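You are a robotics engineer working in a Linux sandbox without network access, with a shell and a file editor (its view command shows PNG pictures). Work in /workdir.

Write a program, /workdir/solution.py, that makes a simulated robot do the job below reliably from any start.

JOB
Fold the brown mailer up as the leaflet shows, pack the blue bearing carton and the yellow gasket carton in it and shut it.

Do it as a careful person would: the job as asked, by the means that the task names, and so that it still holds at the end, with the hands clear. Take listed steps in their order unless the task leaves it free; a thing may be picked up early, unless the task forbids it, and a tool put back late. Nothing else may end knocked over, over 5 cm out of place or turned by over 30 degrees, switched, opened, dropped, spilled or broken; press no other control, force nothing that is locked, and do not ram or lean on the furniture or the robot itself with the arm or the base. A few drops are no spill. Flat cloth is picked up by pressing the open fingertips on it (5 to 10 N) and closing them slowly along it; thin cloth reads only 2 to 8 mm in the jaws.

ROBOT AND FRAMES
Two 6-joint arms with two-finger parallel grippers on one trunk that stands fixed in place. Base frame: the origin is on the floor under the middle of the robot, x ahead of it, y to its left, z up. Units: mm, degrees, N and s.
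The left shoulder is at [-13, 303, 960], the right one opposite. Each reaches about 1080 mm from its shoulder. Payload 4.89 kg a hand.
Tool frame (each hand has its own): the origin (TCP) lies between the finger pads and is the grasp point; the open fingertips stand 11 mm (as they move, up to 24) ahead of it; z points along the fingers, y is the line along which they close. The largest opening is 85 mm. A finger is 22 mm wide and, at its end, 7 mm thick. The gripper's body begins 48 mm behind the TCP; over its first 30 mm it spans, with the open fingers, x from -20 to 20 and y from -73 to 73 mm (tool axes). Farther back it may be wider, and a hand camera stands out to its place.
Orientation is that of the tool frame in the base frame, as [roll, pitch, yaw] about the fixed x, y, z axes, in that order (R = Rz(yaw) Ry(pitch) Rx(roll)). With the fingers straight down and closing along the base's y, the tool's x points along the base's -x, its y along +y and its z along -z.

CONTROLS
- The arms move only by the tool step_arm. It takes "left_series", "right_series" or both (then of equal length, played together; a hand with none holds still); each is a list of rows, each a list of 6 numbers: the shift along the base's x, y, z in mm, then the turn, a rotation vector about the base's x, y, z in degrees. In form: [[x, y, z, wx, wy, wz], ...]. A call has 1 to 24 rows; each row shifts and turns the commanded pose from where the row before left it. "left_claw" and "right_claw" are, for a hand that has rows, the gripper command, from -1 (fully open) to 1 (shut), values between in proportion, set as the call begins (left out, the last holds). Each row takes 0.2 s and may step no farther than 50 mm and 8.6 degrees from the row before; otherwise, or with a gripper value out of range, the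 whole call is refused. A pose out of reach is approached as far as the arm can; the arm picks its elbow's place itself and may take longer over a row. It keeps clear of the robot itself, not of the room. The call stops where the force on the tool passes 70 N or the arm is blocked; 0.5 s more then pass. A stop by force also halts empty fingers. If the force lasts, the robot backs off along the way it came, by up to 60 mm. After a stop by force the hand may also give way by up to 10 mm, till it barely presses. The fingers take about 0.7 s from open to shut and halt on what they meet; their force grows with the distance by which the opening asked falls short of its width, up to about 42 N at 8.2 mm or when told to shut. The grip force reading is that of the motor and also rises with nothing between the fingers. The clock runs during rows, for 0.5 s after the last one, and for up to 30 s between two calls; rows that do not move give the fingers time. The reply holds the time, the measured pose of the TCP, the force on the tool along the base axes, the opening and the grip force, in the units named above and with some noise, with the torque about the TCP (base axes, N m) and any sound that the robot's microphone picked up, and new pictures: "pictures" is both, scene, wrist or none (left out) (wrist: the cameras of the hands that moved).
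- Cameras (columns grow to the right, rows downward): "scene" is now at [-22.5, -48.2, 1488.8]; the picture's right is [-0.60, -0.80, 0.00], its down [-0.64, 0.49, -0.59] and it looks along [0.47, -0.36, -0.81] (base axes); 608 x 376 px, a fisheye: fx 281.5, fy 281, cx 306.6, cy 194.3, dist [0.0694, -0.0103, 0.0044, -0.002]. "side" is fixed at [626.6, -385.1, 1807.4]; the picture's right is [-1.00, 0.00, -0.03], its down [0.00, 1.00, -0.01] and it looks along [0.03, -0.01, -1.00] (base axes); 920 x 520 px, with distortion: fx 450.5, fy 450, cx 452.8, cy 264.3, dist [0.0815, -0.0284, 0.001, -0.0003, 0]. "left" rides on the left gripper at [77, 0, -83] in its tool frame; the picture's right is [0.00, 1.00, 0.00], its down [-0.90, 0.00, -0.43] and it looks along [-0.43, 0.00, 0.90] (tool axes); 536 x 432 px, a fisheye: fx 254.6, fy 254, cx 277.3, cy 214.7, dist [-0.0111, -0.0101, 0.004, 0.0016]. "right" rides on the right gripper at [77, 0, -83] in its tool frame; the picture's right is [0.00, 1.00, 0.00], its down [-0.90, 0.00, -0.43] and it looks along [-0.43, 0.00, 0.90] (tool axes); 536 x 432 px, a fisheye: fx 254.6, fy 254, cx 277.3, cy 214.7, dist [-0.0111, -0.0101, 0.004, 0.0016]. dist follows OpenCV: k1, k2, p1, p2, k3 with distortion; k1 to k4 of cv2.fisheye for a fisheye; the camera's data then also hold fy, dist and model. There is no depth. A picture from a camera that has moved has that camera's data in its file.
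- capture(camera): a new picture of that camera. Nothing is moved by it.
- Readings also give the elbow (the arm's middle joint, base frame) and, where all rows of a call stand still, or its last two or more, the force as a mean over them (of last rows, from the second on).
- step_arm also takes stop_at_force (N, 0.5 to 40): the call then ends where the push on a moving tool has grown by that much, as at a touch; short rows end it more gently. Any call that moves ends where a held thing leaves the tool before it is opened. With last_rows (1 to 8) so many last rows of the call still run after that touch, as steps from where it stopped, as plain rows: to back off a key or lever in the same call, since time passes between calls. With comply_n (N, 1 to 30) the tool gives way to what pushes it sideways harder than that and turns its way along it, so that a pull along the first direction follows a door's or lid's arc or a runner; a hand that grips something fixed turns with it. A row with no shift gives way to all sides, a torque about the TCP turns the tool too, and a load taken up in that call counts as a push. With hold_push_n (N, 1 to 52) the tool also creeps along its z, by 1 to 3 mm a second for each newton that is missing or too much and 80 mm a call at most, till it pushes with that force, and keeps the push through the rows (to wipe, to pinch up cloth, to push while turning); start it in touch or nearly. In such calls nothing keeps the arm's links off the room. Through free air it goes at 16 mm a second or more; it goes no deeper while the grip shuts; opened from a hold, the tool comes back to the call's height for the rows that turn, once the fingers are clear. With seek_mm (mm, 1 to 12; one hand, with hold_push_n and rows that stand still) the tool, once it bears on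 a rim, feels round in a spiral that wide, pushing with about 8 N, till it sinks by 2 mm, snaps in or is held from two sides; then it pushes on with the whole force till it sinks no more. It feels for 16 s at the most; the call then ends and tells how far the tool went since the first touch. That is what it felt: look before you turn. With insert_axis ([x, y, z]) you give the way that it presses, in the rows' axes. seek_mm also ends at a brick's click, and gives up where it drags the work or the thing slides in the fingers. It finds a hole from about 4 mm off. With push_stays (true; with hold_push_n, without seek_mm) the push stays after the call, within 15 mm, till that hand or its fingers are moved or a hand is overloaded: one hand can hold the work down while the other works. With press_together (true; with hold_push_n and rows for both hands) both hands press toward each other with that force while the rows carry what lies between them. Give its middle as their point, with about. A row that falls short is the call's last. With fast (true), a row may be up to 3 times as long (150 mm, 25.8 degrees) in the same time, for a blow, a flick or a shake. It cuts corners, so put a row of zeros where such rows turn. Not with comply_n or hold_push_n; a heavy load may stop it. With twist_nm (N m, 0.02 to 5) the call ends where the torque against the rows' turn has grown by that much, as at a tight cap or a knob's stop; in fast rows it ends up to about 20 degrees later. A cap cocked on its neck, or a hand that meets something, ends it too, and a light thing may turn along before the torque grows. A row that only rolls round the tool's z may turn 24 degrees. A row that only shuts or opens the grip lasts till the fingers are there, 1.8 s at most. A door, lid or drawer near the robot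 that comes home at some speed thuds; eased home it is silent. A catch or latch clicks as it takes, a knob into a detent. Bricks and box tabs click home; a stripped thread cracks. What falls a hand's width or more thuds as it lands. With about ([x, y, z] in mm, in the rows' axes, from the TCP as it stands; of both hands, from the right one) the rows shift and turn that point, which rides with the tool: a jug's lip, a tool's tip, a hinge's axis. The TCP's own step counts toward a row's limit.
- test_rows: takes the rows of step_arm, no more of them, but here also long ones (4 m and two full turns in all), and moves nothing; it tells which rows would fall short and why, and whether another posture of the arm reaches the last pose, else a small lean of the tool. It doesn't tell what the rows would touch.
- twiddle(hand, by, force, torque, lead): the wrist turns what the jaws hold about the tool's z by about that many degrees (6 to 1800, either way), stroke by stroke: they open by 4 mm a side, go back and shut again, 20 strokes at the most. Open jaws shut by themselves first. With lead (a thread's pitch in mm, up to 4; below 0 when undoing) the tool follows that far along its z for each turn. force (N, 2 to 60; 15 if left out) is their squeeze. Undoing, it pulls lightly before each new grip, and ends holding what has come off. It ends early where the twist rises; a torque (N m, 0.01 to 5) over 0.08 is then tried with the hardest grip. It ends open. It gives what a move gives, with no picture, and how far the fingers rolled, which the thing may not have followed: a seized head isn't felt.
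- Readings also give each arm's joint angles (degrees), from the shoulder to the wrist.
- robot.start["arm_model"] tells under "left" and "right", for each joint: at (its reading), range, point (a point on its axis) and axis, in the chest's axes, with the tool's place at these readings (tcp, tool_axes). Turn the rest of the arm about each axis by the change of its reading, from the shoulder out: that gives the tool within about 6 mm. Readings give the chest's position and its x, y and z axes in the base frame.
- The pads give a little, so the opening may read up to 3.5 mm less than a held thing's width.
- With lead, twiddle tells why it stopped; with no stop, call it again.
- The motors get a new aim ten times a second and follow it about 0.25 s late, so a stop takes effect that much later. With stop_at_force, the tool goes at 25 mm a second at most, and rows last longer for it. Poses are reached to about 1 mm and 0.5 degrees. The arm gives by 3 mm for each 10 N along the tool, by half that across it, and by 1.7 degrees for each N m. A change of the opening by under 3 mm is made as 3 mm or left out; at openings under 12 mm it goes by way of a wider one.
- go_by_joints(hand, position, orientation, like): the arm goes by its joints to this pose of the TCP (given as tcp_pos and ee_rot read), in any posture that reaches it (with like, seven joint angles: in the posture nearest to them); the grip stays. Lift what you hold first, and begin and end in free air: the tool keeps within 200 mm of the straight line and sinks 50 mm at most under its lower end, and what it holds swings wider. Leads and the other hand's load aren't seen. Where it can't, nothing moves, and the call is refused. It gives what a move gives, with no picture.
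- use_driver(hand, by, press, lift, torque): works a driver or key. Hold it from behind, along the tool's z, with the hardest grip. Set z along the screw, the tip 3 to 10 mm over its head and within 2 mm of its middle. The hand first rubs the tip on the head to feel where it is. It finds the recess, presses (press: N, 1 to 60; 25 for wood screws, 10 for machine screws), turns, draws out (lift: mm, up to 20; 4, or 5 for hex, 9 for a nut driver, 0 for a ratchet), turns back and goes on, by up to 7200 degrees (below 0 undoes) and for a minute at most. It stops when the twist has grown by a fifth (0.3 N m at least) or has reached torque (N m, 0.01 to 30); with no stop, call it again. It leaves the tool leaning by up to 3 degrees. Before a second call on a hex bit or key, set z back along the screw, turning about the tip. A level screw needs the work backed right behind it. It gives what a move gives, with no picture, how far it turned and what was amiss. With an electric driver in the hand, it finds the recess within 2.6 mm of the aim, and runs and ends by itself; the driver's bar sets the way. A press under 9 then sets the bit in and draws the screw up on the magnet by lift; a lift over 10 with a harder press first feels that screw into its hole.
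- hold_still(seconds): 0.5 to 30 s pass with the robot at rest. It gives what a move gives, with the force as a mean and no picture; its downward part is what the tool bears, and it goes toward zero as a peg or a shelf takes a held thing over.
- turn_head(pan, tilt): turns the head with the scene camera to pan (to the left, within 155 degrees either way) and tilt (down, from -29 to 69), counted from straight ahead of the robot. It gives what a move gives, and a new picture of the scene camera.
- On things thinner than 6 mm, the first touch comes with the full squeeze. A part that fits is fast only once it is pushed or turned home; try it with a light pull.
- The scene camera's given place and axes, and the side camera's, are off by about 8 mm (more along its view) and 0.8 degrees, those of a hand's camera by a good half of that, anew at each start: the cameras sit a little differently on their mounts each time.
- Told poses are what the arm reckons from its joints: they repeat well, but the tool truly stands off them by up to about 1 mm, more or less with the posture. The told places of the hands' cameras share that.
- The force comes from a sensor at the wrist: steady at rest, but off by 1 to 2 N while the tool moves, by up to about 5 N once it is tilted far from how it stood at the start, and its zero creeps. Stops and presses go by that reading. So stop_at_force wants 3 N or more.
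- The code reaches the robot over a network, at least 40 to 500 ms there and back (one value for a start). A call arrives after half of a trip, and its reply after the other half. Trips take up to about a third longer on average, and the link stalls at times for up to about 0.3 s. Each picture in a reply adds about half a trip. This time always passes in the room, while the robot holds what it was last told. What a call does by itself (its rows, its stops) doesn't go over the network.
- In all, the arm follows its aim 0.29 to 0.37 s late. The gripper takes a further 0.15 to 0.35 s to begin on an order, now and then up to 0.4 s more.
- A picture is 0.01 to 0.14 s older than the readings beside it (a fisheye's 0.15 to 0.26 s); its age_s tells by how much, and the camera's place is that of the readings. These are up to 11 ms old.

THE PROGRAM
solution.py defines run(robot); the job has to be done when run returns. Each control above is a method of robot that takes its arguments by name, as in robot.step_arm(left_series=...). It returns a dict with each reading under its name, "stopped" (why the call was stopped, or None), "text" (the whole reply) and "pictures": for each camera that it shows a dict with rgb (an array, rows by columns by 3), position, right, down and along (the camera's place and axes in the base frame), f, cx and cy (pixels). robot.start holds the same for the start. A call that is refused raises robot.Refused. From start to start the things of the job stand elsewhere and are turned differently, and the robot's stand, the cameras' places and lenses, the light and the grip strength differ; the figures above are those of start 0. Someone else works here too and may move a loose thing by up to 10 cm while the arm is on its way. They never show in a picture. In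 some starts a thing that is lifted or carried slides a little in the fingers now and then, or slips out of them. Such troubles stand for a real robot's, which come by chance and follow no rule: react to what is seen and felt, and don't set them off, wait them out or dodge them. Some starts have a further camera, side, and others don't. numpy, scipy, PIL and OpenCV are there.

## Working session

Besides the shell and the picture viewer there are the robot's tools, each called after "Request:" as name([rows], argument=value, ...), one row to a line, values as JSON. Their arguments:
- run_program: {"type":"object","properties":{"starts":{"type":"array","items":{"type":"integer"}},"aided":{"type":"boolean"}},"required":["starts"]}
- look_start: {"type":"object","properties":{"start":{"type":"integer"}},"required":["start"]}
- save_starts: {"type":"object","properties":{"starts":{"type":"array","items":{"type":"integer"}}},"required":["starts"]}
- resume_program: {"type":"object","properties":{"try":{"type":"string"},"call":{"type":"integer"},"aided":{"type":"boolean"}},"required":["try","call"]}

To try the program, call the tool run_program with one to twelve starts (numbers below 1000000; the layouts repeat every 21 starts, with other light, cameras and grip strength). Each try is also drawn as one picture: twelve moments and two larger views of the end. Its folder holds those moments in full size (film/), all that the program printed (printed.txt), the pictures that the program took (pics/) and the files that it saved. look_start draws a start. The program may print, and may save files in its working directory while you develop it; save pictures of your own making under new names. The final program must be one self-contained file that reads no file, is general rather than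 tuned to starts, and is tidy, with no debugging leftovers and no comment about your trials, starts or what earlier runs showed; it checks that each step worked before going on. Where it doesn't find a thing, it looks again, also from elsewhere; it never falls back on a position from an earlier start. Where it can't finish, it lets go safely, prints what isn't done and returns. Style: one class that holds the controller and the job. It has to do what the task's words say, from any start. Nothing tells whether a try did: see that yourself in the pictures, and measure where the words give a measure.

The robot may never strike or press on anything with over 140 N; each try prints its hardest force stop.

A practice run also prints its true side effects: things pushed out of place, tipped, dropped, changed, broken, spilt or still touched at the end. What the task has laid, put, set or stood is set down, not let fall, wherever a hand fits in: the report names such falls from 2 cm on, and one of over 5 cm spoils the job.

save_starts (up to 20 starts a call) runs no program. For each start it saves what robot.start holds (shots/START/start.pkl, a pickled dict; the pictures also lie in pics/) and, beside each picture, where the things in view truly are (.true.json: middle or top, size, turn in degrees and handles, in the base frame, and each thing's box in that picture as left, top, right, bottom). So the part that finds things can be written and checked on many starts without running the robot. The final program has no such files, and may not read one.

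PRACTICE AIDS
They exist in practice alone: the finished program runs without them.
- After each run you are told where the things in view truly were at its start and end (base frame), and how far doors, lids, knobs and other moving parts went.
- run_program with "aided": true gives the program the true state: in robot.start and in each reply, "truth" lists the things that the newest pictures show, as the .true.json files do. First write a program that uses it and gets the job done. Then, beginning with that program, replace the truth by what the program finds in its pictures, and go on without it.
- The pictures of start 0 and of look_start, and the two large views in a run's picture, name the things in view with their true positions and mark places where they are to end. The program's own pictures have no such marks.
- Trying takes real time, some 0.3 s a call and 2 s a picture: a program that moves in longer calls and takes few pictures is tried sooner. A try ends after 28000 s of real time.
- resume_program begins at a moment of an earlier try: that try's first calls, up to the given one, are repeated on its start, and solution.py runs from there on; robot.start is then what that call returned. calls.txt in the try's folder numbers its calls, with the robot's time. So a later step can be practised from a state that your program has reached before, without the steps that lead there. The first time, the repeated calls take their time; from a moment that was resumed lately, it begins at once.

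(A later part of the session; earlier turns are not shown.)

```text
truly, parts that move: brown mailer tuck flap turns from 90 (shut) to 0 (open) degrees: -0 at the start, -3.7 to 114.4 on the way, 88.3 at the end; brown mailer left lid wing turns from 90 (shut) to 0 (open) degrees: 0 at the start, 0 to 172 on the way, 90.7 at the end; brown mailer lid turns from 90 (shut) to 0 (open) degrees: -0 at the start, -22.8 to 91.3 on the way, 91.3 at the end; brown mailer right lid wing turns from 90 (shut) to 0 (open) degrees: 0 at the start, 0 to 166.4 on the way, 89.1 at the end; brown mailer left back ear turns from 90 (shut) to 0 (open) degrees: 0 at the start, -77.1 to 165.3 on the way, 89.6 at the end; brown mailer right inner wall turns from 90 (shut) to 0 (open) degrees: 0 at the start, 0 to 109.1 on the way, 91.6 at the end; brown mailer right back ear turns from 90 (shut) to 0 (open) degrees: 0 at the start, -77.1 to 161.3 on the way, 89.5 at the end; brown mailer back wall turns from 90 (shut) to 0 (open) degrees: -0 at the start, -0.1 to 161.9 on the way, 91.1 at the end
The mailer is folded, packed and shut.

start 1019: the program ran to its end; ended at 691 s after 334 calls; force stops 0; side effects: none; picture: runs/072_start1019/film.png
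truly, at the start (base frame, mm): brown mailer middle [706.0, -251.0, 741.0], turned -102.0 degrees; blue bearing carton middle [880.0, 47.0, 749.0], turned 112.0 degrees; brown mailer inside top [710.0, -252.0, 743.0], turned -102.0 degrees; yellow gasket carton middle [812.0, -524.0, 750.0], turned 160.0 degrees; brown mailer right inner wall middle [667.0, -441.0, 741.0], turned to 0.0 degrees (shut 90.0, open 0.0); brown mailer right wall top middle [674.0, -408.0, 741.0], turned to 0.0 degrees (shut 90.0, open 0.0); brown mailer right outer wall middle [681.0, -373.0, 741.0], turned to -0.0 degrees (shut 90.0, open 0.0); brown mailer right front ear middle [598.0, -346.0, 741.0], turned to -0.0 degrees (shut 90.0, open 0.0); brown mailer right back ear middle [768.0, -381.0, 741.0], turned to 0.0 degrees (shut 90.0, open 0.0); brown mailer left front ear middle [645.0, -121.0, 741.0], turned to -0.0 degrees (shut 90.0, open 0.0); brown mailer left inner wall middle [746.0, -61.0, 741.0], turned to 0.0 degrees (shut 90.0, open 0.0); brown mailer right lid wing middle [856.0, -390.0, 741.0], turned to 0.0 degrees (shut 90.0, open 0.0); brown mailer front wall middle [620.0, -233.0, 741.0], turned to 0.0 degrees (shut 90.0, open 0.0); brown mailer left wall top middle [739.0, -94.0, 741.0], turned to 0.0 degrees (shut 90.0, open 0.0); brown mailer left outer wall middle [732.0, -129.0, 741.0], turned to -0.0 degrees (shut 90.0, open 0.0); brown mailer back wall middle [793.0, -269.0, 741.0], turned to -0.0 degrees (shut 90.0, open 0.0)
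truly, at the end (base frame, mm): brown mailer middle [681.0, -133.0, 741.0], turned -88.0 degrees; blue bearing carton middle [679.0, -179.0, 752.0], turned -180.0 degrees; brown mailer inside top [685.0, -133.0, 743.0], turned -88.0 degrees; yellow gasket carton middle [680.0, -112.0, 753.0], turned -179.0 degrees; brown mailer right wall top middle [684.0, -224.0, 805.0], turned to 89.1 degrees (shut 90.0, open 0.0); brown mailer right front ear middle [652.0, -224.0, 772.0], turned to 89.5 degrees (shut 90.0, open 0.0); brown mailer right outer wall middle [684.0, -227.0, 773.0], turned to 89.6 degrees (shut 90.0, open 0.0); brown mailer right inner wall middle [683.0, -220.0, 774.0], turned to 90.3 degrees (shut 90.0, open 0.0); brown mailer right lid wing middle [684.0, -215.0, 779.0], turned to 90.5 degrees (shut 90.0, open 0.0); brown mailer right back ear middle [714.0, -223.0, 771.0], turned to 89.5 degrees (shut 90.0, open 0.0)
truly, parts that move: brown mailer right inner wall turns from 90 (shut) to 0 (open) degrees: 0 at the start, 0 to 99.5 on the way, 90.3 at the end; brown mailer right wall top turns from 90 (shut) to 0 (open) degrees: 0 at the start, 0 to 98.9 on the way, 89.1 at the end; brown mailer right outer wall turns from 90 (shut) to 0 (open) degrees: -0 at the start, -0.2 to 90.5 on the way, 89.6 at the end; brown mailer right front ear turns from 90 (shut) to 0 (open) degrees: -0 at the start, -0 to 170.3 on the way, 89.5 at the end; brown mailer right back ear turns from 90 (shut) to 0 (open) degrees: 0 at the start, -76.9 to 161.4 on the way, 89.5 at the end; brown mailer left front ear turns from 90 (shut) to 0 (open) degrees: -0 at the start, -0 to 169.1 on the way, 89.5 at the end; brown mailer left inner wall turns from 90 (shut) to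 0 (open) degrees: 0 at the start, 0 to 110.7 on the way, 92.4 at the end; brown mailer right lid wing turns from 90 (shut) to 0 (open) degrees: 0 at the start, 0 to 164.6 on the way, 90.5 at the end
The mailer is folded, packed and shut.

start 1020: the program ran to its end; ended at 715 s after 323 calls; force stops 0; side effects: none; picture: runs/072_start1020/film.png
truly, at the start (base frame, mm): brown mailer middle [810.0, -276.0, 741.0], turned -106.0 degrees; blue bearing carton middle [739.0, 45.0, 749.0], turned -114.0 degrees; brown mailer inside top [814.0, -277.0, 743.0], turned -106.0 degrees; yellow gasket carton middle [867.0, -584.0, 750.0], turned -5.0 degrees; brown mailer right front ear middle [695.0, -364.0, 741.0], turned to -0.0 degrees (shut 90.0, open 0.0); brown mailer front wall middle [725.0, -253.0, 741.0], turned to 0.0 degrees (shut 90.0, open 0.0); brown mailer right inner wall middle [758.0, -463.0, 741.0], turned to 0.0 degrees (shut 90.0, open 0.0); brown mailer right wall top middle [767.0, -430.0, 741.0], turned to 0.0 degrees (shut 90.0, open 0.0); brown mailer right outer wall middle [776.0, -397.0, 741.0], turned to -0.0 degrees (shut 90.0, open 0.0); brown mailer left front ear middle [757.0, -142.0, 741.0], turned to -0.0 degrees (shut 90.0, open 0.0)
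truly, at the end (base frame, mm): brown mailer middle [732.0, -126.0, 741.0], turned -90.0 degrees; blue bearing carton middle [727.0, -166.0, 752.0], turned -89.0 degrees; brown mailer inside top [736.0, -126.0, 743.0], turned -90.0 degrees; yellow gasket carton middle [732.0, -105.0, 753.0], turned 1.0 degrees; brown mailer right wall top middle [733.0, -217.0, 805.0], turned to 88.8 degrees (shut 90.0, open 0.0); brown mailer right front ear middle [701.0, -217.0, 772.0], turned to 89.5 degrees (shut 90.0, open 0.0); brown mailer right outer wall middle [733.0, -220.0, 773.0], turned to 89.6 degrees (shut 90.0, open 0.0); brown mailer right inner wall middle [733.0, -213.0, 774.0], turned to 90.5 degrees (shut 90.0, open 0.0); brown mailer right lid wing middle [734.0, -209.0, 779.0], turned to 89.1 degrees (shut 90.0, open 0.0)
truly, parts that move: brown mailer right front ear turns from 90 (shut) to 0 (open) degrees: -0 at the start, -0 to 172 on the way, 89.5 at the end; brown mailer front wall turns from 90 (shut) to 0 (open) degrees: 0 at the start, 0 to 98.9 on the way, 89.3 at the end; brown mailer right inner wall turns from 90 (shut) to 0 (open) degrees: 0 at the start, 0 to 108.2 on the way, 90.5 at the end; brown mailer right wall top turns from 90 (shut) to 0 (open) degrees: 0 at the start, 0 to 98.3 on the way, 88.8 at the end; brown mailer right outer wall turns from 90 (shut) to 0 (open) degrees: -0 at the start, -1.9 to 90.5 on the way, 89.6 at the end; brown mailer left front ear turns from 90 (shut) to 0 (open) degrees: -0 at the start, -0 to 170.7 on the way, 89.5 at the end; brown mailer left inner wall turns from 90 (shut) to 0 (open) degrees: 0 at the start, 0 to 105.8 on the way, 92.3 at the end; brown mailer left wall top turns from 90 (shut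) to 0 (open) degrees: 0 at the start, 0 to 99 on the way, 87 at the end
The mailer is folded, packed and shut.

start 1021: the program ran to its end; ended at 733 s after 352 calls; force stops 0; side effects: none; picture: runs/072_start1021/film.png
truly, at the start (base frame, mm): brown mailer middle [813.0, -320.0, 741.0], turned -3.0 degrees; blue bearing carton middle [961.0, 36.0, 749.0], turned 179.0 degrees; brown mailer inside top [813.0, -316.0, 743.0], turned -3.0 degrees; yellow gasket carton middle [698.0, -520.0, 750.0], turned -169.0 degrees; brown mailer left lid wing middle [717.0, -140.0, 741.0], turned to 0.0 degrees (shut 90.0, open 0.0); brown mailer tuck flap middle [826.0, -63.0, 741.0], turned to -0.0 degrees (shut 90.0, open 0.0); brown mailer lid middle [822.0, -146.0, 741.0], turned to -0.0 degrees (shut 90.0, open 0.0); brown mailer left front ear middle [694.0, -401.0, 741.0], turned to -0.0 degrees (shut 90.0, open 0.0); brown mailer left inner wall middle [619.0, -311.0, 741.0], turned to 0.0 degrees (shut 90.0, open 0.0); brown mailer left back ear middle [703.0, -228.0, 741.0], turned to 0.0 degrees (shut 90.0, open 0.0); brown mailer left wall top middle [653.0, -312.0, 741.0], turned to -0.0 degrees (shut 90.0, open 0.0); brown mailer left outer wall middle [688.0, -314.0, 741.0], turned to -0.0 degrees (shut 90.0, open 0.0); brown mailer back wall middle [817.0, -232.0, 741.0], turned to -0.0 degrees (shut 90.0, open 0.0)
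truly, at the end (base frame, mm): brown mailer middle [680.0, -125.0, 741.0], turned -90.0 degrees; blue bearing carton middle [672.0, -166.0, 752.0], turned 179.0 degrees; brown mailer inside top [684.0, -125.0, 743.0], turned -90.0 degrees; yellow gasket carton middle [676.0, -103.0, 753.0], turned -180.0 degrees; brown mailer right wall top middle [680.0, -216.0, 805.0], turned to 87.2 degrees (shut 90.0, open 0.0); brown mailer right front ear middle [649.0, -216.0, 772.0], turned to 89.5 degrees (shut 90.0, open 0.0); brown mailer right outer wall middle [680.0, -219.0, 773.0], turned to 89.6 degrees (shut 90.0, open 0.0); brown mailer right inner wall middle [680.0, -212.0, 774.0], turned to 92.2 degrees (shut 90.0, open 0.0); brown mailer right lid wing middle [681.0, -207.0, 779.0], turned to 90.6 degrees (shut 90.0, open 0.0); brown mailer right back ear middle [711.0, -216.0, 771.0], turned to 89.5 degrees (shut 90.0, open 0.0)
truly, parts that move: brown mailer left lid wing turns from 90 (shut) to 0 (open) degrees: 0 at the start, 0 to 172 on the way, 93.2 at the end; brown mailer tuck flap turns from 90 (shut) to 0 (open) degrees: -0 at the start, -3.6 to 117.6 on the way, 88.3 at the end; brown mailer lid turns from 90 (shut) to 0 (open) degrees: -0 at the start, -23.2 to 91.3 on the way, 91.3 at the end; brown mailer left front ear turns from 90 (shut) to 0 (open) degrees: -0 at the start, -0 to 172 on the way, 89.5 at the end; brown mailer left inner wall turns from 90 (shut) to 0 (open) degrees: 0 at the start, 0 to 109.9 on the way, 91.4 at the end; brown mailer left back ear turns from 90 (shut) to 0 (open) degrees: 0 at the start, -78 to 158.5 on the way, 89.5 at the end; brown mailer left wall top turns from 90 (shut) to 0 (open) degrees: -0 at the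 start, -0 to 99.1 on the way, 88 at the end; brown mailer left outer wall turns from 90 (shut) to 0 (open) degrees: -0 at the start, -0.1 to 90.5 on the way, 89.6 at the end
The mailer is folded, packed and shut.

start 1022: the program ran to its end; ended at 837 s after 367 calls; force stops 0; side effects: none; picture: runs/072_start1022/film.png
truly, at the start (base frame, mm): brown mailer middle [850.0, -243.0, 741.0], turned 47.0 degrees; blue bearing carton middle [813.0, 21.0, 749.0], turned -4.0 degrees; brown mailer inside top [848.0, -241.0, 743.0], turned 47.0 degrees; yellow gasket carton middle [999.0, -427.0, 750.0], turned 124.0 degrees; brown mailer tuck flap middle [663.0, -68.0, 741.0], turned to -0.0 degrees (shut 90.0, open 0.0); brown mailer left inner wall middle [718.0, -385.0, 741.0], turned to 0.0 degrees (shut 90.0, open 0.0); brown mailer left wall top middle [741.0, -360.0, 741.0], turned to 0.0 degrees (shut 90.0, open 0.0); brown mailer left back ear middle [709.0, -268.0, 741.0], turned to 0.0 degrees (shut 90.0, open 0.0); brown mailer left outer wall middle [765.0, -335.0, 741.0], turned to -0.0 degrees (shut 90.0, open 0.0); brown mailer left lid wing middle [651.0, -201.0, 741.0], turned to 0.0 degrees (shut 90.0, open 0.0); brown mailer lid middle [723.0, -124.0, 741.0], turned to -0.0 degrees (shut 90.0, open 0.0); brown mailer right lid wing middle [795.0, -47.0, 741.0], turned to 0.0 degrees (shut 90.0, open 0.0); brown mailer left front ear middle [835.0, -387.0, 741.0], turned to -0.0 degrees (shut 90.0, open 0.0); brown mailer back wall middle [786.0, -183.0, 741.0], turned to -0.0 degrees (shut 90.0, open 0.0)
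truly, at the end (base frame, mm): brown mailer middle [784.0, -131.0, 741.0], turned -89.0 degrees; blue bearing carton middle [779.0, -177.0, 752.0], turned 0.0 degrees; brown mailer inside top [788.0, -131.0, 743.0], turned -89.0 degrees; yellow gasket carton middle [781.0, -109.0, 753.0], turned -179.0 degrees; brown mailer right wall top middle [786.0, -221.0, 805.0], turned to 87.3 degrees (shut 90.0, open 0.0); brown mailer right front ear middle [754.0, -222.0, 772.0], turned to 89.5 degrees (shut 90.0, open 0.0); brown mailer right outer wall middle [786.0, -225.0, 773.0], turned to 89.6 degrees (shut 90.0, open 0.0); brown mailer right inner wall middle [786.0, -217.0, 774.0], turned to 92.1 degrees (shut 90.0, open 0.0); brown mailer right lid wing middle [787.0, -212.0, 779.0], turned to 91.8 degrees (shut 90.0, open 0.0); brown mailer right back ear middle [817.0, -221.0, 771.0], turned to 89.5 degrees (shut 90.0, open 0.0)
truly, parts that move: brown mailer tuck flap turns from 90 (shut) to 0 (open) degrees: -0 at the start, -3.6 to 117.9 on the way, 88.2 at the end; brown mailer left inner wall turns from 90 (shut) to 0 (open) degrees: 0 at the start, 0 to 110.9 on the way, 92.9 at the end; brown mailer left wall top turns from 90 (shut) to 0 (open) degrees: 0 at the start, 0 to 99.1 on the way, 86.4 at the end; brown mailer left back ear turns from 90 (shut) to 0 (open) degrees: 0 at the start, -76.3 to 160.4 on the way, 89.5 at the end; brown mailer left outer wall turns from 90 (shut) to 0 (open) degrees: -0 at the start, -0 to 90.5 on the way, 89.6 at the end; brown mailer left lid wing turns from 90 (shut) to 0 (open) degrees: 0 at the start, 0 to 172 on the way, 90.8 at the end; brown mailer lid turns from 90 (shut) to 0 (open) degrees: -0 at the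 start, -22.7 to 91.4 on the way, 91.4 at the end; brown mailer right lid wing turns from 90 (shut) to 0 (open) degrees: 0 at the start, 0 to 164.7 on the way, 91.8 at the end
The mailer is folded, packed and shut.

start 1023: the program ran to its end; ended at 775 s after 337 calls; force stops 0; side effects: none; picture: runs/072_start1023/film.png
truly, at the start (base frame, mm): brown mailer middle [830.0, -303.0, 741.0], turned -20.0 degrees; blue bearing carton middle [796.0, 122.0, 749.0], turned -136.0 degrees; brown mailer inside top [831.0, -299.0, 743.0], turned -20.0 degrees; yellow gasket carton middle [770.0, -663.0, 750.0], turned -112.0 degrees; brown mailer left inner wall middle [648.0, -236.0, 741.0], turned to 0.0 degrees (shut 90.0, open 0.0); brown mailer left lid wing middle [792.0, -103.0, 741.0], turned to 0.0 degrees (shut 90.0, open 0.0); brown mailer left back ear middle [752.0, -182.0, 741.0], turned to 0.0 degrees (shut 90.0, open 0.0); brown mailer left wall top middle [680.0, -248.0, 741.0], turned to 0.0 degrees (shut 90.0, open 0.0); brown mailer left outer wall middle [713.0, -260.0, 741.0], turned to -0.0 degrees (shut 90.0, open 0.0); brown mailer lid middle [890.0, -139.0, 741.0], turned to -0.0 degrees (shut 90.0, open 0.0); brown mailer tuck flap middle [919.0, -62.0, 741.0], turned to -0.0 degrees (shut 90.0, open 0.0); brown mailer left front ear middle [692.0, -345.0, 741.0], turned to -0.0 degrees (shut 90.0, open 0.0)
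truly, at the end (base frame, mm): brown mailer middle [682.0, -128.0, 741.0], turned -90.0 degrees; blue bearing carton middle [680.0, -168.0, 752.0], turned -91.0 degrees; brown mailer inside top [686.0, -128.0, 743.0], turned -90.0 degrees; yellow gasket carton middle [681.0, -106.0, 753.0], turned -180.0 degrees; brown mailer right wall top middle [682.0, -219.0, 805.0], turned to 88.3 degrees (shut 90.0, open 0.0); brown mailer right front ear middle [651.0, -219.0, 772.0], turned to 89.5 degrees (shut 90.0, open 0.0); brown mailer right outer wall middle [682.0, -222.0, 773.0], turned to 89.6 degrees (shut 90.0, open 0.0); brown mailer right inner wall middle [682.0, -215.0, 774.0], turned to 91.0 degrees (shut 90.0, open 0.0); brown mailer right lid wing middle [683.0, -210.0, 779.0], turned to 91.7 degrees (shut 90.0, open 0.0); brown mailer right back ear middle [713.0, -218.0, 771.0], turned to 89.5 degrees (shut 90.0, open 0.0)
truly, parts that move: brown mailer left inner wall turns from 90 (shut) to 0 (open) degrees: 0 at the start, 0 to 103.2 on the way, 91.1 at the end; brown mailer left lid wing turns from 90 (shut) to 0 (open) degrees: 0 at the start, 0 to 172 on the way, 91.2 at the end; brown mailer left back ear turns from 90 (shut) to 0 (open) degrees: 0 at the start, -76.4 to 160 on the way, 89.5 at the end; brown mailer left wall top turns from 90 (shut) to 0 (open) degrees: 0 at the start, 0 to 99 on the way, 88.2 at the end; brown mailer left outer wall turns from 90 (shut) to 0 (open) degrees: -0 at the start, -0 to 90.5 on the way, 89.6 at the end; brown mailer lid turns from 90 (shut) to 0 (open) degrees: -0 at the start, -22.7 to 91.3 on the way, 91.3 at the end; brown mailer tuck flap turns from 90 (shut) to 0 (open) degrees: -0 at the start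, -3.7 to 116.5 on the way, 88.3 at the end; brown mailer left front ear turns from 90 (shut) to 0 (open) degrees: -0 at the start, -0 to 168.1 on the way, 89.5 at the end
The mailer is folded, packed and shut.
```

```bash
cd /workdir; cat > tools/ends.py <<'E'
import sys,glob
from PIL import Image, ImageDraw
runs=sorted(glob.glob(f'/workdir/runs/{sys.argv[1]}_start*'))
im=Image.new('RGB',(4*400,3*300))
for i,r in enumerate(runs):
    f=sorted(glob.glob(r+'/pics/*_right.png'))[-1]
    p=Image.open(f).convert('RGB').crop((110,30,430,270)).resize((400,300)); ImageDraw.Draw(p).text((4,4),r[-4:],fill=(255,255,0)); im.paste(p,(i%4*400,i//4*300))
im.save('/workdir/tmp/v.png')
E
python3 tools/ends.py 072
```

```text
(no output)
```

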